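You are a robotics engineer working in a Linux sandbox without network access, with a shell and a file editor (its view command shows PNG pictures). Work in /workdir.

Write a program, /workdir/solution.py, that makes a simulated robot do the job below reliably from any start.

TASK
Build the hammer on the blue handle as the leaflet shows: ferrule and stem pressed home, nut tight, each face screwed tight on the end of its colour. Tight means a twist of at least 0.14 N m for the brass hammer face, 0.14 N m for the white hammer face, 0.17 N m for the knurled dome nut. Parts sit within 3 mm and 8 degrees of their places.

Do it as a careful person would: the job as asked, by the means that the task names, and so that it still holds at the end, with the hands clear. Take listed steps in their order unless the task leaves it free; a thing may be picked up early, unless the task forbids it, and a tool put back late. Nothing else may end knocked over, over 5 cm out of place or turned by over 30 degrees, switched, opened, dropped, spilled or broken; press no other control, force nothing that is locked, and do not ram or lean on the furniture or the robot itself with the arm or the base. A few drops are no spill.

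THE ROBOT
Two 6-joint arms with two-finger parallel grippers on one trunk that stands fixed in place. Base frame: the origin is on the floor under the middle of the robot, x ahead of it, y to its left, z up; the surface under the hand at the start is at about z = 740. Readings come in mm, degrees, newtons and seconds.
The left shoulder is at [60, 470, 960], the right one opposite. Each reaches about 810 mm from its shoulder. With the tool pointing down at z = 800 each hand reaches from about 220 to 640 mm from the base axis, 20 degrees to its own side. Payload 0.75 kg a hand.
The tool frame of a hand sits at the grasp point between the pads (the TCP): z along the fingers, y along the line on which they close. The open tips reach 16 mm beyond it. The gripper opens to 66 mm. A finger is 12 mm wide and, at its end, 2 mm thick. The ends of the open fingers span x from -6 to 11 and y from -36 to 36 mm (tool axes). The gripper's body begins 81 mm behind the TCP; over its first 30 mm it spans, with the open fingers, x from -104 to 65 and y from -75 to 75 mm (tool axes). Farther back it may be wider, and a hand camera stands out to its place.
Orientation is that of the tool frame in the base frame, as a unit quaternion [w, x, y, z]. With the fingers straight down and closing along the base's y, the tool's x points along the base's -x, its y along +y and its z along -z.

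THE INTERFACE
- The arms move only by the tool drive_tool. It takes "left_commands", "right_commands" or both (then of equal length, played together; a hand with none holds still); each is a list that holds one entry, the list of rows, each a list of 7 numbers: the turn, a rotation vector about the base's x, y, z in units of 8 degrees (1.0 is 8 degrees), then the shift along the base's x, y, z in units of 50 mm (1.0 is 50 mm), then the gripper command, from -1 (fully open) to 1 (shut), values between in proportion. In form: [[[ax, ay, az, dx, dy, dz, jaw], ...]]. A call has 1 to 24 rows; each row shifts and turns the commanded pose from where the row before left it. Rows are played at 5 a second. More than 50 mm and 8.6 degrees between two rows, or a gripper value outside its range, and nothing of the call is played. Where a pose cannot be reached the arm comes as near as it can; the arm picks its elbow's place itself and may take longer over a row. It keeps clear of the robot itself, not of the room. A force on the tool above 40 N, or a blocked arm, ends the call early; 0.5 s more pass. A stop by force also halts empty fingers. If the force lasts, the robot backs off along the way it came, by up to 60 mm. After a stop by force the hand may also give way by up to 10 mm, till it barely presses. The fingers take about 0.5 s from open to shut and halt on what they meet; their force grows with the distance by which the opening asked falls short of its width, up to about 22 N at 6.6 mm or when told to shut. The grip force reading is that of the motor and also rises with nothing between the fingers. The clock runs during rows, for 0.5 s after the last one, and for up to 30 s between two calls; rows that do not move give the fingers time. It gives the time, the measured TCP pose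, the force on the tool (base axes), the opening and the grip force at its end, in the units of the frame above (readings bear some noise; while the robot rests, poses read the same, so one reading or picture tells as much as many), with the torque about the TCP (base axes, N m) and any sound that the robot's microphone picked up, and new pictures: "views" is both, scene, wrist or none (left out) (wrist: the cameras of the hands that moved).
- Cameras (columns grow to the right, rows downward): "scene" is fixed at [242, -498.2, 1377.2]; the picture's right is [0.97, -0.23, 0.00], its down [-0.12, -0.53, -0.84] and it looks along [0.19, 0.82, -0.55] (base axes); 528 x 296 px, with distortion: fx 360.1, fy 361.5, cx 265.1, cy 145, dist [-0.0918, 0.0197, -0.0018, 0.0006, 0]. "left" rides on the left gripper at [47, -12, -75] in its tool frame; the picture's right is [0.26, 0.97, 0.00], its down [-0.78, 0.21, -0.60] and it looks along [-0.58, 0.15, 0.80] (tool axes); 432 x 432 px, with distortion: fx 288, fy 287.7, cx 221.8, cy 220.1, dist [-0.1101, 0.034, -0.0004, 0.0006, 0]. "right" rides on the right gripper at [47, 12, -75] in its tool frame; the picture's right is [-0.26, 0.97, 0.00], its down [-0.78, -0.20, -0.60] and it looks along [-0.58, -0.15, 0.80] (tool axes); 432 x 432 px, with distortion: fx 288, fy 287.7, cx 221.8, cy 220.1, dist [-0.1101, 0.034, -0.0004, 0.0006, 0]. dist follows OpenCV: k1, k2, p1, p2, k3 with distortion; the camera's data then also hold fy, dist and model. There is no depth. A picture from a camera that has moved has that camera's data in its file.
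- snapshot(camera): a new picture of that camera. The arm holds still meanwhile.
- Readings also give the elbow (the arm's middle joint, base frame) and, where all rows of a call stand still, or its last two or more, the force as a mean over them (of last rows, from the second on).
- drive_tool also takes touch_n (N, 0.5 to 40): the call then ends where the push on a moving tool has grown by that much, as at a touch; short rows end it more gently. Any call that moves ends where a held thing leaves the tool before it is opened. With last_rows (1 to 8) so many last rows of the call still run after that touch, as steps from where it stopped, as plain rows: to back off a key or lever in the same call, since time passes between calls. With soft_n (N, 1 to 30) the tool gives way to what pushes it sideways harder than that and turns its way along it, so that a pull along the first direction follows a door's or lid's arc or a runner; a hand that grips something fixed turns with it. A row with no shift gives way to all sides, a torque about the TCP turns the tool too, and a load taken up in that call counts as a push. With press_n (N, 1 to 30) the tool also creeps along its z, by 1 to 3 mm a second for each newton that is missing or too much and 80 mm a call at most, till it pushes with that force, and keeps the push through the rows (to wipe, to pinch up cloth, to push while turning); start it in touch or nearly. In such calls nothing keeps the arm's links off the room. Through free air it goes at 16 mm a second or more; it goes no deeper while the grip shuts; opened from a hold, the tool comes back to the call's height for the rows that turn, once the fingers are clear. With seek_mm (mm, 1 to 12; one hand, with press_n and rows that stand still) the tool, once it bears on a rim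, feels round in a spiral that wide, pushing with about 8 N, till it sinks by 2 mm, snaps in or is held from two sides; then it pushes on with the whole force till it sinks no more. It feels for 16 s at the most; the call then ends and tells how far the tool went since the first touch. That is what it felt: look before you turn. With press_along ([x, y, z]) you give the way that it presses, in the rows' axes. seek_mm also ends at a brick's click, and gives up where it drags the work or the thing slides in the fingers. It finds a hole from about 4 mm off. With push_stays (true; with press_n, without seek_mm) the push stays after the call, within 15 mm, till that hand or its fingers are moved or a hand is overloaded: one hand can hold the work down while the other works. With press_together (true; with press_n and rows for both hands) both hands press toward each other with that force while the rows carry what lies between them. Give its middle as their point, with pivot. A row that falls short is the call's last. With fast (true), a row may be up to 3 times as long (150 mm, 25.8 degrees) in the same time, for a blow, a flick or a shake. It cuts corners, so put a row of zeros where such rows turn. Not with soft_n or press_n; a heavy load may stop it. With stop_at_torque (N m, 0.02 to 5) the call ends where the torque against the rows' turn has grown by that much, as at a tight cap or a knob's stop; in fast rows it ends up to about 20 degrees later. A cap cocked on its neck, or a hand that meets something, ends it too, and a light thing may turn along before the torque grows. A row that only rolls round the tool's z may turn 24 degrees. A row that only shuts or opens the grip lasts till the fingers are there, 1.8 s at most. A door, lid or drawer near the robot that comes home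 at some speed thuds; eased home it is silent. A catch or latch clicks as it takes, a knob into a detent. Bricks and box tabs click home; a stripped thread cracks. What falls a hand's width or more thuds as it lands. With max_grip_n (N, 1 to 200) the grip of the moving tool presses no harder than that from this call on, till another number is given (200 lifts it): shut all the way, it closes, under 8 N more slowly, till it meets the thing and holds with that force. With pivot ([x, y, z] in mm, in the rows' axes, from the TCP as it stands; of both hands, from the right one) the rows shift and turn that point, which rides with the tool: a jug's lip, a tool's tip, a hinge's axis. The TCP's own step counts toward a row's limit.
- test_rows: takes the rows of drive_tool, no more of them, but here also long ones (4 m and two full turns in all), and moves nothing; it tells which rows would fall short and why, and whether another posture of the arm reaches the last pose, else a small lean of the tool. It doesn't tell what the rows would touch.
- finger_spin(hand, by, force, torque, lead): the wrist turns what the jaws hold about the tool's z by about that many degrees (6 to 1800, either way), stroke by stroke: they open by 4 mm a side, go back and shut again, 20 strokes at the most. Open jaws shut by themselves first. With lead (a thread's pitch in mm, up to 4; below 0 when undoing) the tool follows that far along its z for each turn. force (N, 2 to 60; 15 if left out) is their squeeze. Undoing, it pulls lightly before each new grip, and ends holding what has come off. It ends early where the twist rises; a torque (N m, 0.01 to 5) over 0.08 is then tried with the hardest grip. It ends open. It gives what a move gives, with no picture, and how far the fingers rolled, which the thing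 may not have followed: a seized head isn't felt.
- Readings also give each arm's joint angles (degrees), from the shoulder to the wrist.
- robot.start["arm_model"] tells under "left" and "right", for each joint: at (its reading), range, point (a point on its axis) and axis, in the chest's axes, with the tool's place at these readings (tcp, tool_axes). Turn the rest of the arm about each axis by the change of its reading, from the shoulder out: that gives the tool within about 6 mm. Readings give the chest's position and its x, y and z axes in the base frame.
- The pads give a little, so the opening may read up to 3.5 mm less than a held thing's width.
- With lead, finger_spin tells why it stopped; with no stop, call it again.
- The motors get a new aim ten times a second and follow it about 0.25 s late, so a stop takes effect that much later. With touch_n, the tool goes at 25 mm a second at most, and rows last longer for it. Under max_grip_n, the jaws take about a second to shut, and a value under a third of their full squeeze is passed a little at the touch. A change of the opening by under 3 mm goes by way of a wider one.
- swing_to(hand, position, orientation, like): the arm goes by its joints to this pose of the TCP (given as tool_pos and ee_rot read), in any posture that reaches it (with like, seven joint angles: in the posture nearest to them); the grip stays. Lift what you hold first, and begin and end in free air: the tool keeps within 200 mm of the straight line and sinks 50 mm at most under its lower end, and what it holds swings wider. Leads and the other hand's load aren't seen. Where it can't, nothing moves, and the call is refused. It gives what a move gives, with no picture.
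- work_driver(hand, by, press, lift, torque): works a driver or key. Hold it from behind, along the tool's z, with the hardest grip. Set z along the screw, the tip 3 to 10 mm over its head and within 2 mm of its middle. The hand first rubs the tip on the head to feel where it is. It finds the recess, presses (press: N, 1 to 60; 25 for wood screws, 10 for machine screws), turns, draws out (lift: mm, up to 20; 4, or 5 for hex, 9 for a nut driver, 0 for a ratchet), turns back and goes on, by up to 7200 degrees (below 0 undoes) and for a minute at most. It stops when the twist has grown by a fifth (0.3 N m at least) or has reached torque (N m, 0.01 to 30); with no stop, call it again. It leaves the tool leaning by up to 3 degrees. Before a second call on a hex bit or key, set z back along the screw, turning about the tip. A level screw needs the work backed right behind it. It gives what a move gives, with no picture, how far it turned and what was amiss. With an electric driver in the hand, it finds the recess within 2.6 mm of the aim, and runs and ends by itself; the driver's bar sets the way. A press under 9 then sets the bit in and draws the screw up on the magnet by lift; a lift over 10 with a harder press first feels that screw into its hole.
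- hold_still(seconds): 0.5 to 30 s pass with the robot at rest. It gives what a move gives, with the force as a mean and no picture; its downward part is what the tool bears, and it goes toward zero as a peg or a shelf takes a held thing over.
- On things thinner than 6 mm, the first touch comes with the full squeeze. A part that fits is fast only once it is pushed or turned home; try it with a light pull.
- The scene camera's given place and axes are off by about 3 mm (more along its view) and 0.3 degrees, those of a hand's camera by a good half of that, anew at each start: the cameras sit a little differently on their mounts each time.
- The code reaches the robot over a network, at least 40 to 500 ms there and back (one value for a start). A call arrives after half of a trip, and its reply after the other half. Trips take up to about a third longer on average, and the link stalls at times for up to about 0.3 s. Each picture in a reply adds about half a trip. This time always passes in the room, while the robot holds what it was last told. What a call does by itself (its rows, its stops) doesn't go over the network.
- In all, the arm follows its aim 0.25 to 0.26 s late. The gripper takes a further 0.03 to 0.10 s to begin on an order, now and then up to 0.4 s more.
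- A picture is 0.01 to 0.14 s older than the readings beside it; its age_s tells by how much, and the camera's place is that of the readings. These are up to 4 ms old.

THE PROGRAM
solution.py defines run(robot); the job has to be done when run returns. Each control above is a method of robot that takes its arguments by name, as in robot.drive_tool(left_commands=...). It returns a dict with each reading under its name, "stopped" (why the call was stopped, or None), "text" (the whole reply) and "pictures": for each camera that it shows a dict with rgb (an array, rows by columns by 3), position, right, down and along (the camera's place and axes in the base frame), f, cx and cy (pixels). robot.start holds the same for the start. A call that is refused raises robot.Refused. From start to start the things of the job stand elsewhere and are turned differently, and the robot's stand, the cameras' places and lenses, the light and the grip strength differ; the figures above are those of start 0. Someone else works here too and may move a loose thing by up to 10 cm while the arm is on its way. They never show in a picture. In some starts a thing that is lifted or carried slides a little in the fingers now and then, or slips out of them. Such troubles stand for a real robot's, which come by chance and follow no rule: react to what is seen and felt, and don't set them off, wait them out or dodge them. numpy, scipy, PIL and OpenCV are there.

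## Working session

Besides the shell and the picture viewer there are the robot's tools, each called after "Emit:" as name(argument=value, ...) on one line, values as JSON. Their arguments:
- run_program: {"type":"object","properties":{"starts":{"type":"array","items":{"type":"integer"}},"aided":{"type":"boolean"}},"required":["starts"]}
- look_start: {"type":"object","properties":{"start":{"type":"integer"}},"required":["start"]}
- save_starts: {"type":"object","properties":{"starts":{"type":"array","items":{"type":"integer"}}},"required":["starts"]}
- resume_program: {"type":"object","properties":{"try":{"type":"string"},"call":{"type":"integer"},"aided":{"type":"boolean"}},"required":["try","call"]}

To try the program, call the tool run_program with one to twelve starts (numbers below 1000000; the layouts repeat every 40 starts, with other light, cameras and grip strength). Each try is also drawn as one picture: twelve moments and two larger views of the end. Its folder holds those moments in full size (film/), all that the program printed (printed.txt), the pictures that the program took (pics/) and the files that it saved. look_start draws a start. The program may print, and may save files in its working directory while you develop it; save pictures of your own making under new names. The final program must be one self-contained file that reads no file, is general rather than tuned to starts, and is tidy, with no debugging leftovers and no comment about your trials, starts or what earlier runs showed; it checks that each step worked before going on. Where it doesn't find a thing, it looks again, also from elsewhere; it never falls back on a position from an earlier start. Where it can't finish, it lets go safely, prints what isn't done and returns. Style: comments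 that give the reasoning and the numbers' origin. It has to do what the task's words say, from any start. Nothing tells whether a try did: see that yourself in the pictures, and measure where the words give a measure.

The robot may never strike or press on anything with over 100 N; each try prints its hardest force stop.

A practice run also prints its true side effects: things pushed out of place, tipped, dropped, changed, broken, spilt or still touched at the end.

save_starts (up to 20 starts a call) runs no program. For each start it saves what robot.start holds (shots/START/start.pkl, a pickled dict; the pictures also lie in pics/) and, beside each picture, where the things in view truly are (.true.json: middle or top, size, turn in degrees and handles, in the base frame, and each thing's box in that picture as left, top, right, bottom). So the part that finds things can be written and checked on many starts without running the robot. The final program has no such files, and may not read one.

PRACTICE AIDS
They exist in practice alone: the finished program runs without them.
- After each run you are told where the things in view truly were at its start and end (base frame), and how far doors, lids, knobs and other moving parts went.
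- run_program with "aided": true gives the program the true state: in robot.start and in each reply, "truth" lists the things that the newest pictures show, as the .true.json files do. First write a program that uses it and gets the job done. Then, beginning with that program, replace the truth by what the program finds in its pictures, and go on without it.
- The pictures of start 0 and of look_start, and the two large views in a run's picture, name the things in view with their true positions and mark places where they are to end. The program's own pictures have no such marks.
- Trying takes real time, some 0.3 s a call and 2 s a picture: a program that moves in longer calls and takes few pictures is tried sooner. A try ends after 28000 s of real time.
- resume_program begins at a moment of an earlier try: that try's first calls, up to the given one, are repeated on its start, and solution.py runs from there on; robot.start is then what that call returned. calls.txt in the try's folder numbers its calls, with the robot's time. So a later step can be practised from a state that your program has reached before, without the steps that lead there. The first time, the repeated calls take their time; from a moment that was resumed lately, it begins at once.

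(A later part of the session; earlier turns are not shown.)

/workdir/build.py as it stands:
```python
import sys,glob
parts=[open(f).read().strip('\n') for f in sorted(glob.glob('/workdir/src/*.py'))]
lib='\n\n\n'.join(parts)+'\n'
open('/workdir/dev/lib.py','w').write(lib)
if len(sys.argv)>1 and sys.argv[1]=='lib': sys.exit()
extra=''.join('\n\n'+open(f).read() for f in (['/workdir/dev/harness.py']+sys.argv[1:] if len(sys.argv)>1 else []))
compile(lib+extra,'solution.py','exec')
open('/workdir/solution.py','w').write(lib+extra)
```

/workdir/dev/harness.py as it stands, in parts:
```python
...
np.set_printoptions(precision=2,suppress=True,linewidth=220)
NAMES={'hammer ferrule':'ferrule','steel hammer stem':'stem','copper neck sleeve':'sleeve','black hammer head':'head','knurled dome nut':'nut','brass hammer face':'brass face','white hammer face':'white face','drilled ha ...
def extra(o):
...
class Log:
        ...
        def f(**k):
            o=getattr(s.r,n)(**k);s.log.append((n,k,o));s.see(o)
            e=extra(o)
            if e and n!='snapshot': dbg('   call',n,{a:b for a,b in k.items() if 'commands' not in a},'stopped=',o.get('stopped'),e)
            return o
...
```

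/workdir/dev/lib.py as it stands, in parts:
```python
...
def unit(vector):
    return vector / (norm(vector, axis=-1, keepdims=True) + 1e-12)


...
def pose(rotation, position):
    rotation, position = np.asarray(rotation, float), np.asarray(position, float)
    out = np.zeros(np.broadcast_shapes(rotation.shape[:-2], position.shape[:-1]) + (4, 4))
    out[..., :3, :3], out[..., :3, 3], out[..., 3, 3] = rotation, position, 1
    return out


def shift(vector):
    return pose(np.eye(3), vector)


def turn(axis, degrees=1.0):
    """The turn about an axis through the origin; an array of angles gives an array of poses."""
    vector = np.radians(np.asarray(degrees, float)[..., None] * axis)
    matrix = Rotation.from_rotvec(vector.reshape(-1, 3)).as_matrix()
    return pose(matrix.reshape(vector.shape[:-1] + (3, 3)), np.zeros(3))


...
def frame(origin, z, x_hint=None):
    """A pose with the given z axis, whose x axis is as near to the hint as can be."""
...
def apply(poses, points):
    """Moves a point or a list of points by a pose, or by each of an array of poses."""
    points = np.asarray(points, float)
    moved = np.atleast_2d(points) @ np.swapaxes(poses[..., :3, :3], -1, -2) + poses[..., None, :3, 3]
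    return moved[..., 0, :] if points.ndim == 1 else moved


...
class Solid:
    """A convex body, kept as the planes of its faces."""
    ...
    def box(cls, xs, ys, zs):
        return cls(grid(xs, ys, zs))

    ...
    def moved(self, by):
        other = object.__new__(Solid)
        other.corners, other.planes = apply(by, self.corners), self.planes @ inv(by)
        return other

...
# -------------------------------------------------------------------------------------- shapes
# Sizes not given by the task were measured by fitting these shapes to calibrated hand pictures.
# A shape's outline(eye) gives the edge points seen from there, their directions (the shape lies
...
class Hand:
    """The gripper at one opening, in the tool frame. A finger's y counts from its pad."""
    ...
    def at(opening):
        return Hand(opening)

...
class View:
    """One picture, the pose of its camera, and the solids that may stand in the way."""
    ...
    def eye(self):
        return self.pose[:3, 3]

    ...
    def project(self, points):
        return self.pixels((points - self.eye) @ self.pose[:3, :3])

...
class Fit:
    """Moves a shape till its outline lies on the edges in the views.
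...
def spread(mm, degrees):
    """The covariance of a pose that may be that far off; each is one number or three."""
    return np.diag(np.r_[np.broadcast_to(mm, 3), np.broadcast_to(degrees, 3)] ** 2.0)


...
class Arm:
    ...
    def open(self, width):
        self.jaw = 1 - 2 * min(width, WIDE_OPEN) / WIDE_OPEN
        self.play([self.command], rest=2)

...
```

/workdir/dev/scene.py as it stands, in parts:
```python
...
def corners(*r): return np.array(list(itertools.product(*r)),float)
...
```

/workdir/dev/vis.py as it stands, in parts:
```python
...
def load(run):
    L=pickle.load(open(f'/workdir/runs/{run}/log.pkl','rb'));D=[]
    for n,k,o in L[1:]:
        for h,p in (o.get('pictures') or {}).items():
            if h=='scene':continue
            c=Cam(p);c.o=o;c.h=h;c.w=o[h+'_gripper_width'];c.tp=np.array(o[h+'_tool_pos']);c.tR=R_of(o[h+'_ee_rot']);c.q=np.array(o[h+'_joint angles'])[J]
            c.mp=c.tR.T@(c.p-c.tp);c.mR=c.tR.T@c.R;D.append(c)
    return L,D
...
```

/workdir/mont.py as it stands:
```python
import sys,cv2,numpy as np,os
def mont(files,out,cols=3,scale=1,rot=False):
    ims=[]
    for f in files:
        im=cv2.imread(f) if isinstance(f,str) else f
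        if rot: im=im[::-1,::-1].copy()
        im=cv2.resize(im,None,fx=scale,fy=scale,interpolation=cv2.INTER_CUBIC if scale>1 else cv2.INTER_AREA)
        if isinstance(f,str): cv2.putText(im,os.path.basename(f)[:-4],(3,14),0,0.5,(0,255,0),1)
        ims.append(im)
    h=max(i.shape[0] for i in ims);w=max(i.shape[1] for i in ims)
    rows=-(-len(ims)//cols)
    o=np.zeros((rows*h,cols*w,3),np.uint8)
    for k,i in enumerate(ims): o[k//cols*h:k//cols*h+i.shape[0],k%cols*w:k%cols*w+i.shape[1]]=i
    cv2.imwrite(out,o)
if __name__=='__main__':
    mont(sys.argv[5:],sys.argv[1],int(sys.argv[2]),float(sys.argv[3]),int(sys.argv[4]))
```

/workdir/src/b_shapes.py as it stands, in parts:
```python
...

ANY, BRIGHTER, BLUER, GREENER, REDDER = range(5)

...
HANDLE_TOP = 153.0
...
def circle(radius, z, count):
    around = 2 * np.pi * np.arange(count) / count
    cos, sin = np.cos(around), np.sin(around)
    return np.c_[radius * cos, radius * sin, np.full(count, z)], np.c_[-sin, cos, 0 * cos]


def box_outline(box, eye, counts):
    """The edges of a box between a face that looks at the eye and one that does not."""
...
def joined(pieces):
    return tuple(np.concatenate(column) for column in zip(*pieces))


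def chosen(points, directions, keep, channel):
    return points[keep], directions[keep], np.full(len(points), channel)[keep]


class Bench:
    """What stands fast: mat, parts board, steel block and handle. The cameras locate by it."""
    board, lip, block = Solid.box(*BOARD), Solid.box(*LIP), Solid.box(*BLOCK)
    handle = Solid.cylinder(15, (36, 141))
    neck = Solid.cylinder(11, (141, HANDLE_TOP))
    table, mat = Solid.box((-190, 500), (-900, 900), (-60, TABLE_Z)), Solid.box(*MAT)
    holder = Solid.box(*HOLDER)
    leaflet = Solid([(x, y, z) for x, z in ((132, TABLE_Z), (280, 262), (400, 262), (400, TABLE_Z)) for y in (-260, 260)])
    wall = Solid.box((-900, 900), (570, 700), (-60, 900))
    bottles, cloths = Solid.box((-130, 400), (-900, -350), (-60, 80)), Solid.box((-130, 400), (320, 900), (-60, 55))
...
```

```bash
cd /workdir && cat > dev/ld.py <<'EOF'
import sys; sys.path.insert(0,'/workdir/dev')
from lib import *
import pickle,glob
from mont import mont
np.set_printoptions(precision=2,suppress=True,linewidth=220)
NAMES={'hammer ferrule':'ferrule','steel hammer stem':'stem','copper neck sleeve':'sleeve','black hammer head':'head','knurled dome nut':'nut','brass hammer face':'brass face','white hammer face':'white face','drilled hammer handle':'handle','steel holding block':'block'}
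class Run:
    def __init__(s,name):
        s.name=name;s.log,s.notes=pickle.load(open(f'/workdir/runs/{name}/log.pkl','rb'))
        s.vn={}
        for n in s.notes:
            if n['kind']=='view': s.vn[n['of']]={**s.vn.get(n['of'],{}),**n}
    def view(s,n,cam=None):
        o=s.log[n][2];p=dict(o['pictures'][cam] if cam else next(iter(o['pictures'].values())));p['rgb']=cv2.imdecode(p['png'],1)
        v=View(p);v.n=n;v.truth={NAMES[t['name']]:t for t in o.get('truth') or [] if t['name'] in NAMES}
        if n in s.vn:
            d=s.vn[n];v.pose=d['pose'];v.arm=d['arm'];v.mount=d['mount'];v.opening=d['opening'];v.tool=v.pose@inv(v.mount)
            v.fingers=[f.moved(inv(v.mount)) for f in Hand.at(round(v.opening)).fingers]
        return v
def virtual(v,centre,half,size=300,up=Z):
    """upright virtual close-up; returns image and projector"""
    F=frame(v.eye,centre-v.eye,np.cross(centre-v.eye,up)+1e-6);d=norm(centre-v.eye)
    g=(np.arange(size)+.5)/size*2*half-half;xx,yy=np.meshgrid(g,g)
    px=v.project(apply(F,np.stack([xx,yy,0*xx+d],-1).reshape(-1,3))).reshape(size,size,2).astype(np.float32)
    im=cv2.remap(v.rgb,px[...,0],px[...,1],cv2.INTER_CUBIC)[...,::-1].copy()
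    def pr(P):
        c=apply(inv(F),P);return (c[...,:2]/c[...,2:]*d+half)/(2*half)*size-.5
    return im,pr
def dots(im,px,col=(0,255,0)):
    for u,w in np.rint(px).astype(int):
        if 0<=u<im.shape[1] and 0<=w<im.shape[0]: im[w,u]=col
    return im
def bright(im,g=0.7): return (255*(im/255.)**g).astype(np.uint8)
def label(im,t):
    cv2.putText(im,str(t),(2,12),0,0.4,(0,255,255),1);return im
EOF
cat > dev/t.py <<'EOF'
from ld import *
r=Run(sys.argv[1]);ims={}
for n in r.notes:
    if n['kind']=='close':
        v=r.view(n['n']);im,_=virtual(v,n['centre'],{'stem':60,'head':38}.get(n['name'],24),300)
        ims.setdefault(n['name'],[]).append(label(bright(im),f"{n['name']} {n['n']} e{n['elev']}"))
out=[]
for k in sys.argv[2:]: out+=(ims[k]+[0*ims[k][0]]*5)[:5]
mont(out,'/workdir/v/a.png',5,1,0)
EOF
rm -f v/*.png; python3 dev/t.py 012_start0 neck stem sleeve ferrule nut head
```

```text
(no output)
```

View /workdir/v/a.png

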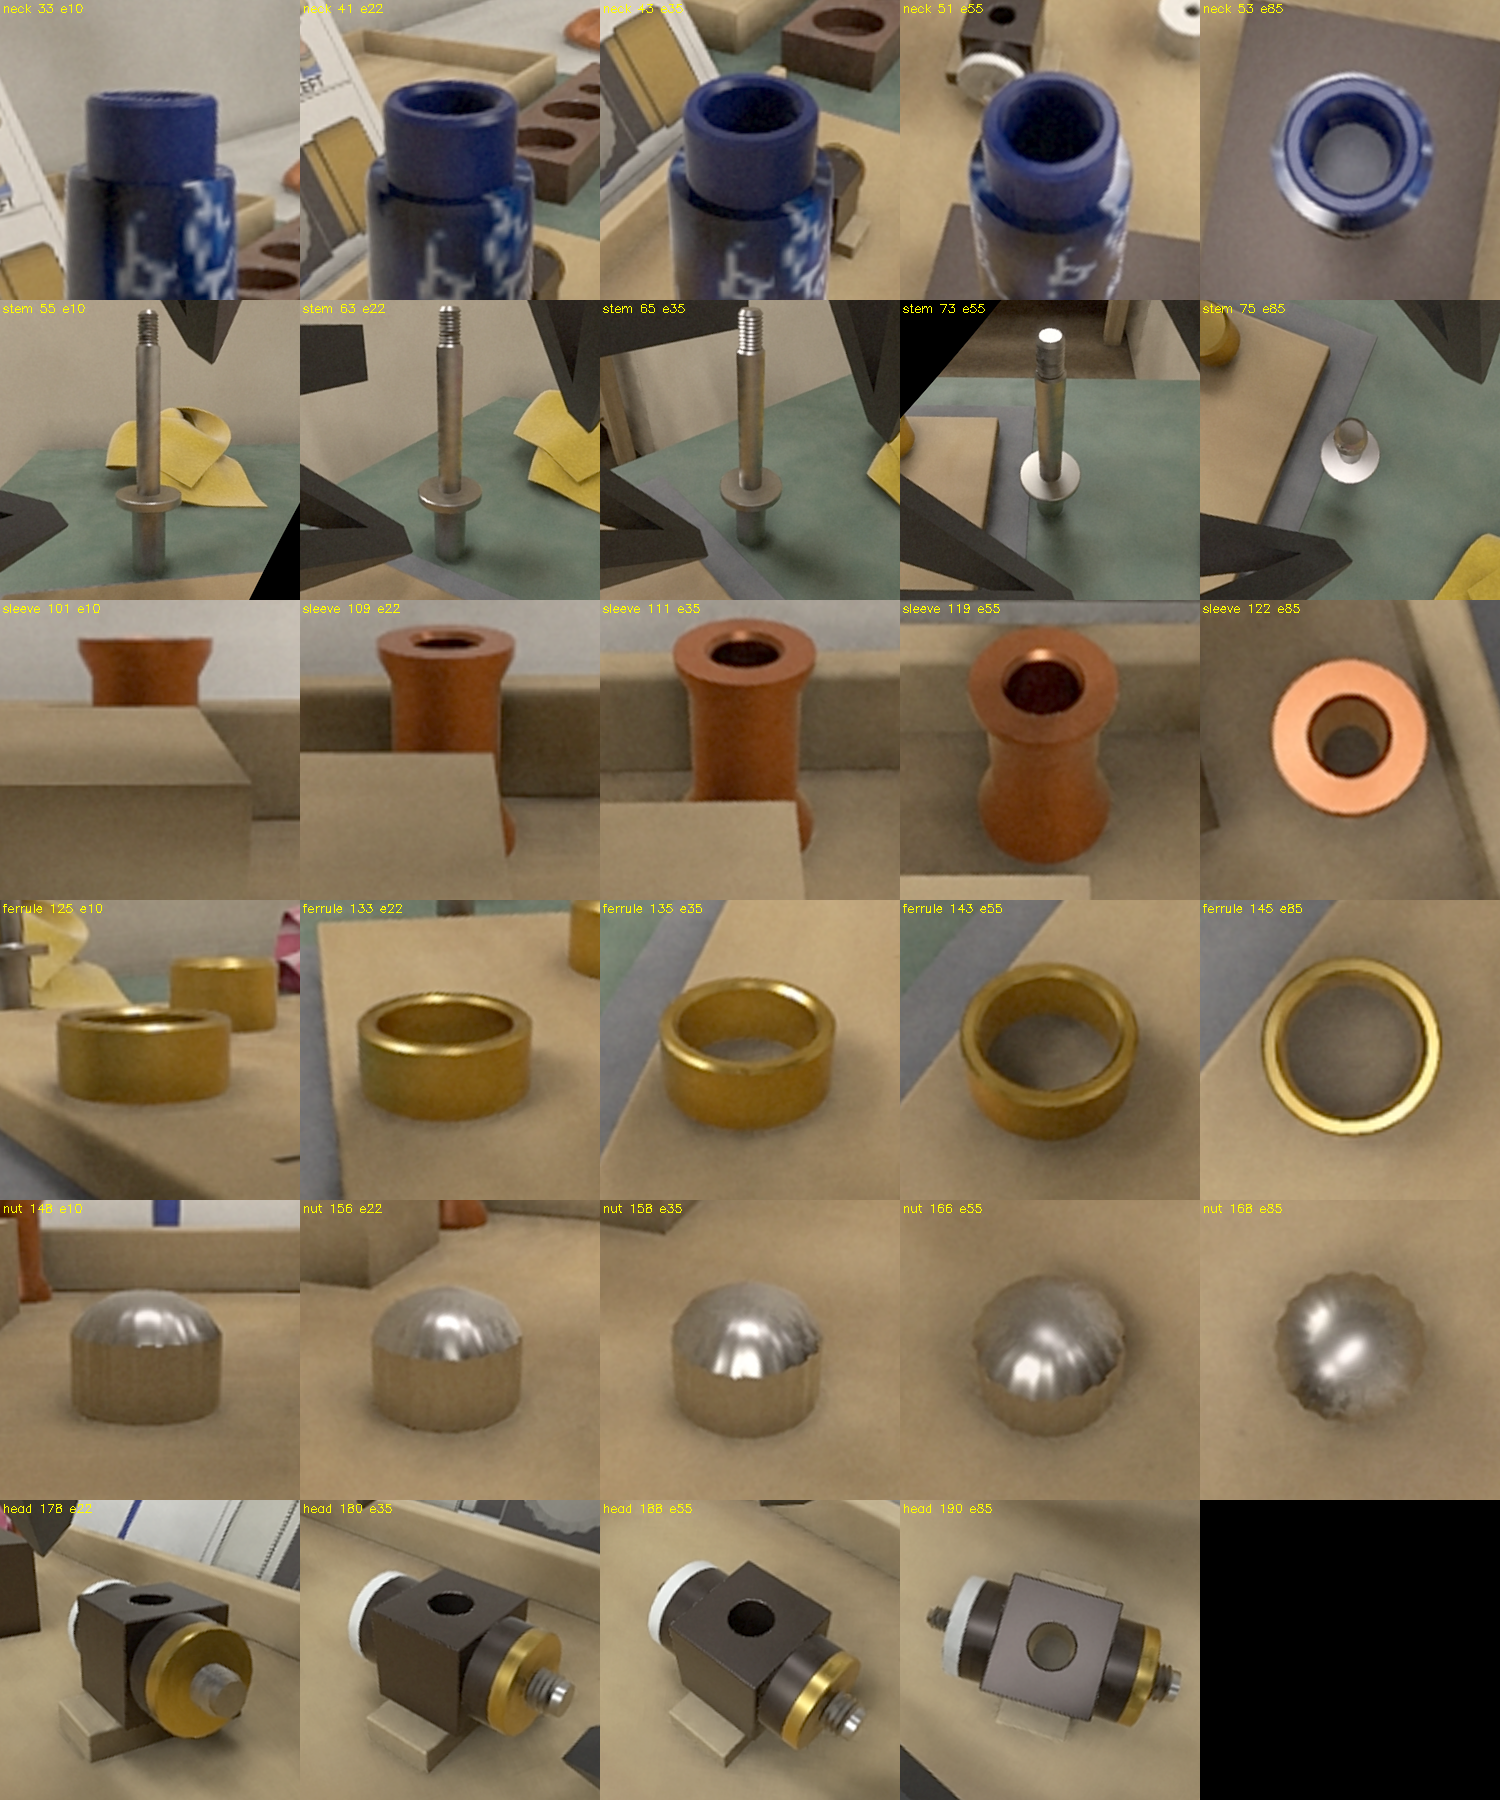

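```bash
cd /workdir && cat > dev/t.py <<'EOF'
from ld import *
out=[]
for run,k in [('012_start0','white face'),('012_start19','brass face'),('012_start19','sleeve'),('012_start19','nut'),('012_start27','white face'),('012_start27','sleeve')]:
    r=Run(run);ims=[]
    for n in r.notes:
        if n['kind']=='close' and n['name']==k:
            v=r.view(n['n']);im,_=virtual(v,n['centre'],{'stem':60,'head':38}.get(n['name'],24),280)
            ims.append(label(bright(im),f"{n['name']} {n['n']} e{n['elev']}"))
    out+=(ims+[0*ims[0]]*5)[:5]
mont(out,'/workdir/v/a.png',5,1,0)
EOF
rm -f v/*.png; python3 dev/t.py
```

```text
(no output)
```

View /workdir/v/a.png

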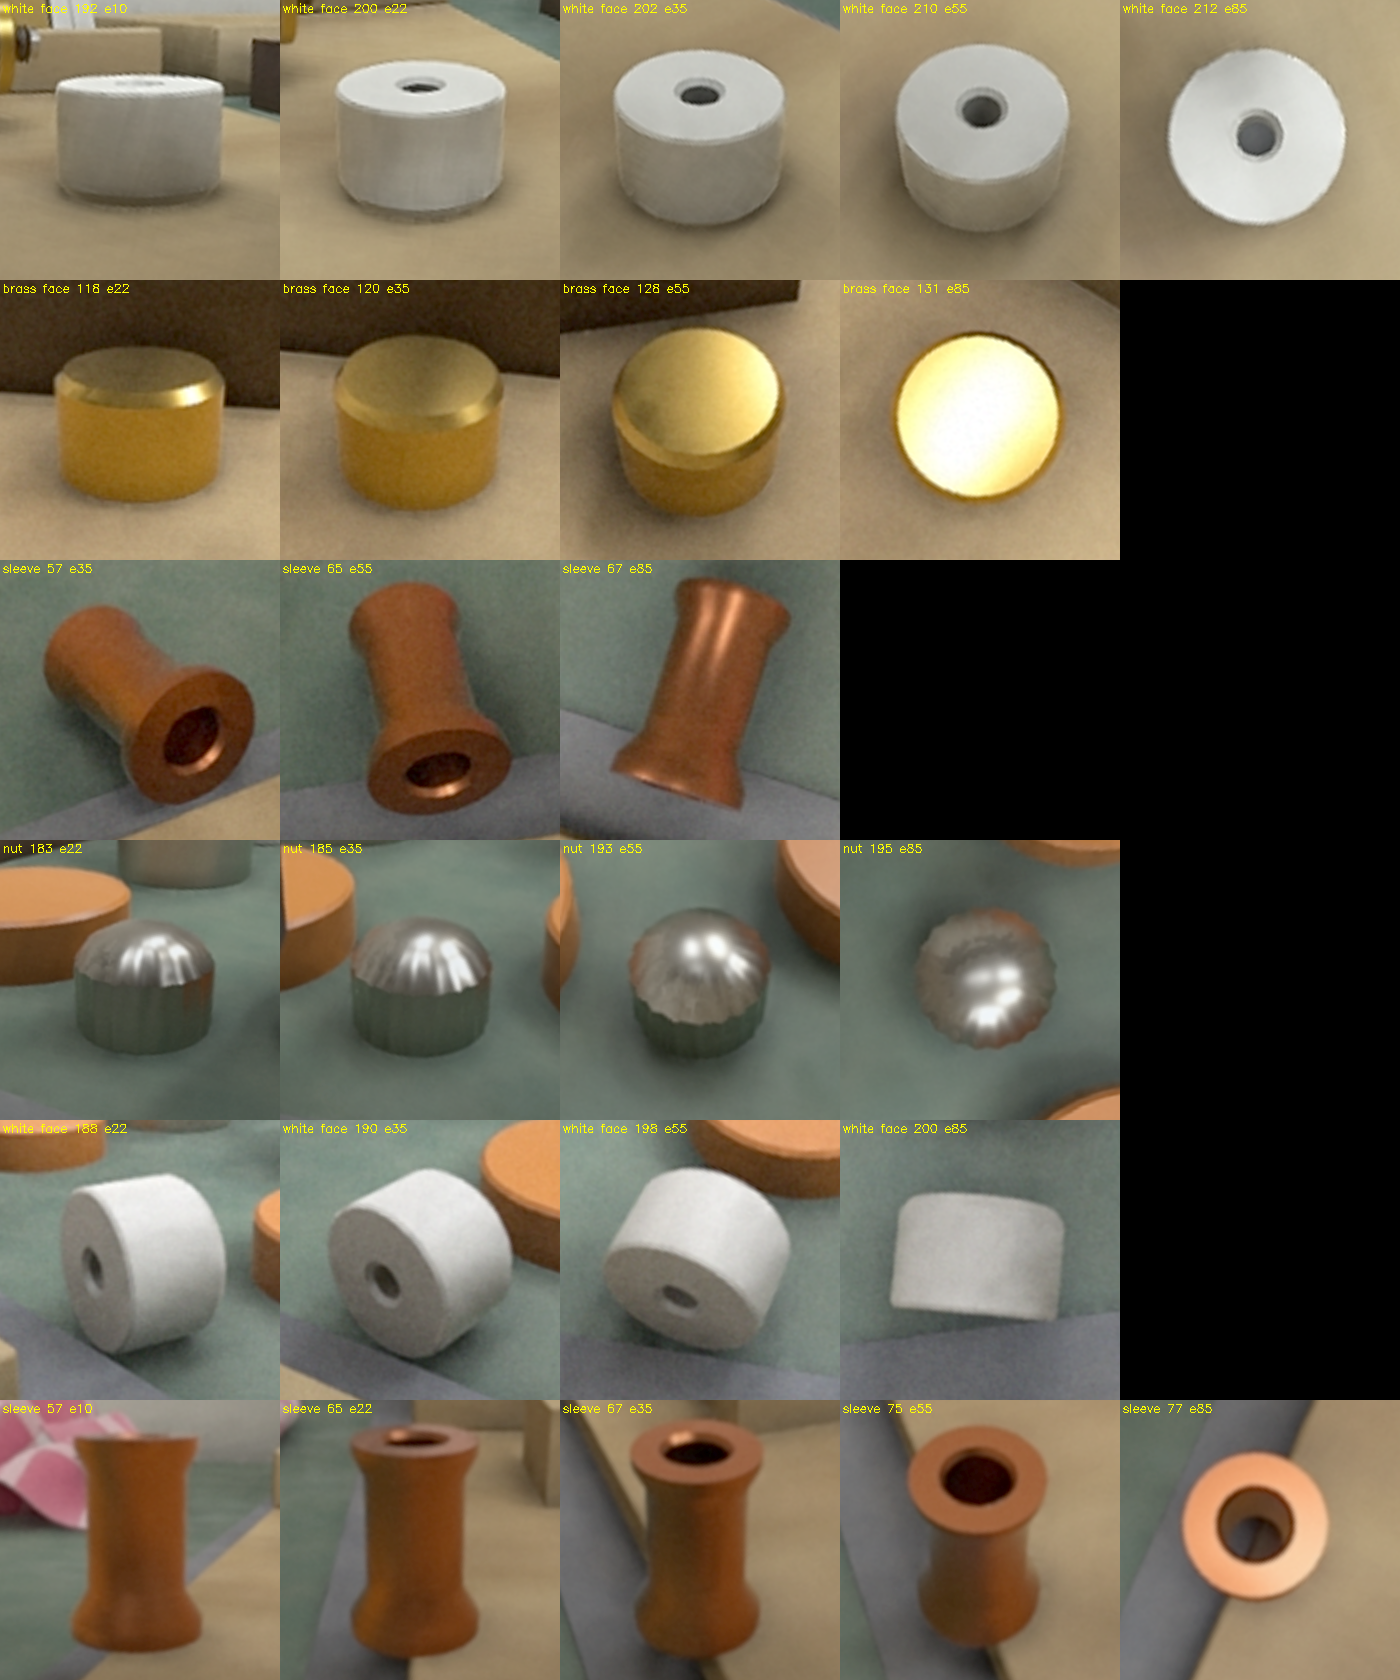

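```bash
cd /workdir && cat > dev/t2.py <<'EOF'
from ld import *
import json
for s in range(40):
    T={}
    for f in glob.glob(f'/workdir/shots/{s}/pics/*.true.json'):
        for t in json.load(open(f))['things']:
            if t['name'] in NAMES: T[NAMES[t['name']]]=t
    H=np.array((T.get('handle') or T['block'])['centre'])*[1,1,0]+[0,0,754]
    print(s,H[:2].astype(int),' '.join(f"{k[:3]}({','.join(str(int(x)) for x in T[k]['centre']-H)}{'' if T[k]['tilt']==0 else ' t%d y%d'%(T[k]['tilt'],T[k]['yaw'])})" if k in T else k[:3]+'?' for k in('ferrule','stem','sleeve','nut','brass face','white face')))
EOF
python3 dev/t2.py
```

```text
0 [485 155] fer(-117,101,6) ste(-85,261,38) sle(91,141,17) nut(-28,98,9) bra(-115,172,9) whi(-30,-167,9)
1 [485  55] fer(54,238,1 t39 y21) ste(-107,-22,52) sle(-52,78,17) nut(-5,-243,-3) bra(-84,-198,9) whi(-122,-84,9)
2 [385  55] fer(84,18,6) ste(-143,-74,40) sle(81,207,17) nut(79,-198,9) bra(-5,-158,9) whi(-116,40,9)
3 [435  55] fer(-116,216,6) ste(-69,226,52) sle(-168,-103,-2 t96 y-70) nut(64,-210,9) bra(-95,-49,9) whi(70,0,9)
4 [385  55] fer(-21,187,6) ste(76,244,40) sle(-23,-154,17) nut(78,7,9) bra(66,-204,9) whi(-111,62,9)
5 [435  55] fer(-122,-139,6) ste(91,-13,52) sle(-19,97,17) nut(-84,-229,9) bra(-87,-63,9) whi(-27,-106,9)
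6 [435 155] fer(-109,48,6) ste(-132,147,52) sle(-42,201,17) nut(3,-276,-5) bra(-107,-81,9) whi(-25,-142,9)
7 [385  55] fer(4,133,6) ste(-90,-97,52) sle(52,260,-2 t96 y3) nut(-93,-200,9) bra(83,-19,9) whi(-1,-244,-3)
8 [435 105] fer(-91,261,-7 t5 y106) ste(-117,9,52) sle(88,133,17) nut(-105,-48,9) bra(90,84,9) whi(25,-279,1 t37 y133)
9 [435  55] fer(-115,190,6) ste(84,21,52) sle(44,112,17) nut(-94,-54,9) bra(-159,-273,-5 t180 y-132) whi(-28,87,9)
10 [435 155] fer(-122,90,6) ste(73,27,52) sle(89,128,17) nut(-43,-175,9) bra(-21,-126,9) whi(-50,-257,1 t99 y-177)
11 [385  55] fer(85,-5,6) ste(-143,197,40) sle(-3,212,17) nut(-97,68,9) bra(43,119,9) whi(-131,-8,9)
12 [435  55] fer(-126,189,6) ste(96,46,52) sle(-8,224,17) nut(-102,-252,-3 t10 y-46) bra(-41,157,9) whi(-72,14,9)
13 [435 105] fer(-81,-3,6) ste(-24,195,52) sle(64,119,17) nut(-118,-72,9) bra(8,108,9) whi(-87,-164,9)
14 [485  55] fer(-4,252,-6 t8 y-41) ste(-15,141,52) sle(-95,207,17) nut(-87,-40,9) bra(-125,31,9) whi(-108,-184,9)
15 [485  55] fer(-32,194,6) ste(3,83,52) sle(-129,-186,17) nut(-78,117,9) bra(20,-267,0 t90 y-27) whi(27,-208,9)
16 [485  55] fer(-120,168,6) ste(87,81,52) sle(-96,-35,17) nut(-72,-257,-5 t176 y86) bra(-113,85,9) whi(79,-264,-5 t180 y131)
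17 [485  55] fer(55,118,6) ste(-133,147,52) sle(-31,222,17) nut(-87,-44,9) bra(-55,-248,-3) whi(-67,-94,9)
18 [435  55] fer(-73,251,-6 t8 y-78) ste(166,8,23 t54 y-112) sle(82,-189,17) nut(-125,3,9) bra(-49,-83,9) whi(-90,-210,9)
19 [435 105] fer(-97,219,6) ste(70,217,52) sle(6,259,-2 t96 y-5) nut(-40,-281,-5) bra(-13,82,9) whi(13,-244,-3)
20 [485  55] fer(-44,279,-8) ste(-114,132,52) sle(-170,3,-3 t95 y85) nut(-53,-268,-5) bra(-20,-131,9) whi(-98,60,9)
21 [385 105] fer(-22,-91,6) ste(-6,143,52) sle(-86,218,17) nut(84,-15,9) bra(-96,17,9) whi(11,91,9)
22 [435 105] fer(-1,270,-8) ste(73,85,52) sle(55,247,5) nut(-81,-55,9) bra(-176,-98,-5 t180 y-74) whi(-22,-184,9)
23 [485  55] fer(-6,84,6) ste(92,97,52) sle(-128,142,17) nut(74,-196,9) bra(-32,-142,9) whi(-115,37,9)
24 [385  55] fer(90,-50,6) ste(3,177,52) sle(-165,207,-2 t96 y-108) nut(-85,34,9) bra(55,119,9) whi(-127,-43,9)
25 [485  55] fer(-2,265,-8 t180 y14) ste(-84,-12,52) sle(-44,-217,17) nut(-172,69,-5 t180 y-101) bra(-103,-125,9) whi(-131,-74,9)
26 [485  55] fer(-41,178,6) ste(60,203,52) sle(-131,99,17) nut(-86,76,9) bra(90,-49,9) whi(-5,98,9)
27 [485  55] fer(-101,157,6) ste(-54,152,52) sle(-43,229,17) nut(-29,-173,9) bra(-37,-256,-3 t173 y59) whi(-123,-262,0 t90 y168)
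28 [485 105] fer(-170,49,-8 t180 y44) ste(-34,278,38) sle(-13,123,17) nut(-148,-197,2 t35 y74) bra(22,-198,9) whi(-76,-279,-5)
29 [435 105] fer(-19,251,-6 t8 y-178) ste(60,107,52) sle(126,-119,5) nut(-61,-179,9) bra(-17,-285,2 t39 y70) whi(-120,48,9)
30 [435  55] fer(88,133,6) ste(-58,279,38) sle(-109,247,5) nut(-38,-254,-3 t8 y171) bra(-113,-136,9) whi(-127,-249,-3)
31 [485  55] fer(-114,-124,6) ste(-19,-109,52) sle(-171,-67,-3 t95 y-86) nut(-72,43,9) bra(0,117,9) whi(-88,-57,9)
32 [435 105] fer(-82,-55,6) ste(89,-149,52) sle(-134,139,17) nut(92,-65,9) bra(0,-272,-5) whi(-118,-132,9)
33 [485  55] fer(-73,64,6) ste(-6,113,52) sle(56,114,17) nut(80,66,9) bra(-119,-194,9) whi(-3,-279,1 t39 y11)
34 [435  55] fer(78,-7,6) ste(86,171,52) sle(86,107,17) nut(46,-244,-3) bra(-24,111,9) whi(-117,-279,0 t90 y-160)
35 [485  55] fer(-110,60,6) ste(-115,4,52) sle(-126,-97,17) nut(-123,-43,9) bra(70,85,9) whi(-115,-192,9)
36 [435 105] fer(-3,127,6) ste(10,224,52) sle(-91,-146,17) nut(-148,-59,2 t34 y162) bra(78,-262,-4 t5 y-98) whi(-4,-294,9)
37 [435 105] fer(-128,-99,6) ste(43,214,52) sle(-28,-223,17) nut(-88,52,9) bra(-44,146,9) whi(-123,-48,9)
38 [385  55] fer(-82,39,6) ste(80,60,52) sle(9,245,5) nut(42,-264,-5) bra(-5,-167,9) whi(-86,-270,-5)
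39 [485 105] fer(-6,131,6) ste(-100,28,52) sle(-22,192,17) nut(-61,-85,9) bra(-129,-280,1 t34 y-121) whi(-127,-157,9)
```

```bash
cd /workdir && python3 - <<'EOF'
p='/workdir/src/b_shapes.py'; s=open(p).read()
s=s.replace("ANY, BRIGHTER, BLUER, GREENER, REDDER = range(5)","ANY, BRIGHTER, BLUER, GREENER, REDDER = range(5)")
s=s.replace('''class Bench:
''','''class Turned:
    """A shape of revolution about z, given by (radius, height) from bottom to top, outside and in the bore.

    A third number marks a corner that is sharp enough to show as a line even when both its sides are seen.
    """
    MARCH = np.array([0.4, 1, 2, 3.5, *np.arange(5.5, 45, 2.5)])  # steps along a sight line

    def __init__(self, outside, bore=(), channel=ANY):
        self.outside, self.bore = (np.array([p[:2] for p in side], float).reshape(-1, 2) for side in (outside, bore))
        self.channel = channel
        self.radius, self.length = self.outside.max(axis=0)
        ring = [*outside, *(bore[::-1] or [(0, self.length), (0, outside[0][1])])]
        self.corners, self.sharp = np.array([p[:2] for p in ring], float), np.array([len(p) > 2 for p in ring])
        self.sides = np.roll(self.corners, -1, axis=0) - self.corners
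        self.normals = unit(self.sides)[:, ::-1] * (1, -1)
        # Points round each corner, and stations along each side, about 1.5 mm apart.
        counts = np.rint(4 * self.corners[:, 0]).astype(int)
        self.of_corner = np.repeat(np.arange(len(ring)), counts)
        self.around = np.concatenate([2 * np.pi * np.arange(n) / max(n, 1) for n in counts])
        counts = np.rint(norm(self.sides, axis=1) / 1.5).astype(int)
        self.of_side = np.repeat(np.arange(len(ring)), counts)
        along = np.concatenate([(np.arange(n) + 0.5) / max(n, 1) for n in counts])
        self.stations = self.corners[self.of_side] + along[:, None] * self.sides[self.of_side]

    def radius_at(self, heights):
        return np.interp(heights, self.outside[:, 1], self.outside[:, 0], left=0, right=0)

    def contains(self, points):
        radii, heights = np.hypot(points[..., 0], points[..., 1]), points[..., 2]
        hollow = np.interp(heights, self.bore[:, 1], self.bore[:, 0], left=0, right=0) if len(self.bore) else 0
        return (radii >= hollow + 0.02) & (radii < self.radius_at(heights) - 0.02)

    def hides(self, eye, points):
        return self.contains(points + self.MARCH[:, None, None] * unit(eye - points)).any(axis=0)

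    def outline(self, eye):
        def swept(flat, around):
            return np.c_[flat[:, 0] * np.cos(around), flat[:, 0] * np.sin(around), flat[:, 1]]

        points = swept(self.corners[self.of_corner], self.around)
        before, after = (swept(self.normals[self.of_corner - k], self.around) for k in (1, 0))
        facing = np.array([np.sum(normal * unit(eye - points), axis=1) for normal in (before, after)])
        rim = facing.prod(axis=0) < 0
        keep = rim | (self.sharp[self.of_corner] & (facing.min(axis=0) > 0.15))
        tangents = np.c_[-np.sin(self.around), np.cos(self.around), 0 * self.around]
        outer = rim & (self.of_corner < len(self.outside))
        pieces = [(points[keep], tangents[keep], (before + after)[keep], outer[keep])]
        # Along a side, the sight line grazes where it is square to the normal.
        normals = self.normals[self.of_side]
        cosine = ((self.stations[:, 0] - normals[:, 1] * (eye[2] - self.stations[:, 1]) / (normals[:, 0] + 1e-9))
                  / (norm(eye[:2]) + 1e-9))
        keep = (abs(cosine) < 0.97) & (normals[:, 0] > 0)
        for side in (1, -1):
            around = np.arctan2(eye[1], eye[0]) + side * np.arccos(cosine[keep])
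            pieces.append((swept(self.stations[keep], around), swept(unit(self.sides)[self.of_side][keep], around),
                           swept(normals[keep], around), np.ones(len(around), bool)))
        points, directions, outward, outer = joined(pieces)
        directions *= np.where(np.sum(np.cross(points - eye, directions) * outward, axis=1) > 0, 1, -1)[:, None]
        return chosen(points, directions, ~self.hides(eye, points), np.where(outer, self.channel, ANY))


class Head:
    """The hammer head: a block drilled along z, standing on z = 0, with its white end toward +y."""
    BLOCK = (-14, 14), (-12, 12), (0, 26)
    AXIS_HEIGHT, SEAT, STUD_TIP = 13.0, 25.0, 32.0
    radius, length = 14.0, 26.0
    block = Solid.box(*BLOCK)
    end = Turned([(11.5, 12), (11.5, 21.5, 1), (12, 21.6), (12, SEAT, 1), (4, SEAT + 0.01), (4, 31), (3.2, STUD_TIP, 1)])
    ends = frame(AXIS_HEIGHT * Z, Y), frame(AXIS_HEIGHT * Z, -Y)

    @classmethod
    def outline(cls, eye):
        pieces = [chosen(*box_outline(cls.BLOCK, eye, (16, 14, 14)), slice(None), ANY),
                  chosen(*circle(5.2, cls.length * (eye[2] > 0), 24), slice(None), ANY)]
        for end in cls.ends:
            points, directions, channels = cls.end.outline(apply(inv(end), eye))
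            pieces.append((apply(end, points), directions @ end[:3, :3].T, channels))
        points, directions, channels = joined(pieces)
        return chosen(points, directions, ~cls.hides(eye, points), channels)

    @classmethod
    def hides(cls, eye, points):
        return np.any([cls.block.hides(eye, points, -0.1)]
                      + [cls.end.hides(apply(inv(end), eye), apply(inv(end), points)) for end in cls.ends], axis=0)


# A part's z axis points away from what it is put on, and z = 0 is the end that goes on first.
NECK = Turned([(14, 120), (13.6, 139), (12.3, 141), (10.4, 141.01), (10.4, 152.2), (9.7, HANDLE_TOP)],
              [(7, 120), (7, 152.2, 1), (7.7, HANDLE_TOP)], REDDER)
FERRULE = Turned([(13.6, 0), (14, 0.4), (14, 11.2), (13.2, 12)], [(11.2, 0), (10.5, 0.7), (10.5, 11.4, 1), (11, 12)], BLUER)
STEM = Turned([(6.2, 0), (7, 1), (7, 28), (13.5, 28.01), (13.5, 31, 1), (5, 31.01), (5, 90), (4, 90.5), (4, 103), (3.2, 104, 1)])
SLEEVE = Turned([(11, 0, 1), (11, 2), (8, 8), (8, 28), (10, 32), (10, 34, 1)], [(6, 0), (5.2, 0.8, 1), (5.2, 33.2, 1), (6, 34)], GREENER)
NUT = Turned([(11.8, 0, 1), (11.8, 12, 1), (9, 15.3), (5, 17.4), (0, 18)], [(4.2, 0), (3.4, 0.8, 1), (3.4, 13), (0, 13.01)])
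FACE = [(13.4, 0), (14, 0.6, 1), (14, 15), (12.4, 17, 1), (0, 18)], [(4.2, 0), (3.3, 0.9, 1), (3.3, 9), (0, 9.01)]
BRASS_FACE, WHITE_FACE = Turned(*FACE, BLUER), Turned(*FACE)


class Bench:
''')
open(p,'w').write(s)
EOF
python3 build.py lib
cat > dev/t.py <<'EOF'
from ld import *
SH={'neck':NECK,'ferrule':FERRULE,'stem':STEM,'sleeve':SLEEVE,'nut':NUT,'head':Head,'white face':WHITE_FACE,'brass face':BRASS_FACE}
def items(run,k):
    r=Run(run);ns=[n for n in r.notes if n['kind']=='close' and n['name']==k];vs=[r.view(n['n']) for n in ns];c=ns[0]['centre'];sh=SH[k]
    P=np.eye(4) if k=='neck' else shift(c)@turn(X,180*(k=='white face'))@shift(-Z*sh.length/2)
    if k=='head': P=P@turn(Z,[v.truth['head']['yaw'] for v in vs if 'head' in v.truth][0]-90)
    f=Fit(sh,P,vs,spread(2,(0.5,0.5,4)),(6,4,2,2),screens=[Bench.holder,Bench.block,Bench.lip])
    print(run,k,f.move,f.count,round(f.support,2))
    return vs,c,sh,f
if __name__=='__main__':
  out=[]
  for a in sys.argv[1:]:
    run,k=a.split(':');vs,c,sh,f=items('012_start'+run,k)
    for v in (vs[0],vs[-3],vs[-1]):
        im,pr=virtual(v,c,{'stem':58,'head':38}.get(k,20),480);im=bright(im)
        p,d,ch=sh.outline(apply(inv(f.pose),v.eye))
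        for u,c_ in zip(pr(apply(f.pose,p)),ch): cv2.circle(im,tuple(np.rint(u).astype(int)),1,(0,255,0) if c_ else (0,0,255),-1)
        out.append(im)
  mont(out,'/workdir/v/a.png',3,1,0)
EOF
rm -f v/*.png; python3 dev/t.py 0:neck 0:stem 27:sleeve 0:head
```

```text
012_start0 neck [ 0.72 -1.1   0.71 -0.52 -0.39 -0.03] 642 0.62
012_start0 stem [-0.25  0.35  0.21  0.1  -0.06  0.03] 1055 0.66
012_start27 sleeve [-0.22  0.11  0.66 -0.67 -0.47 -0.05] 566 0.44
012_start0 head [ 0.21 -0.79  0.26 -0.82 -0.59 -2.8 ] 993 0.36
```

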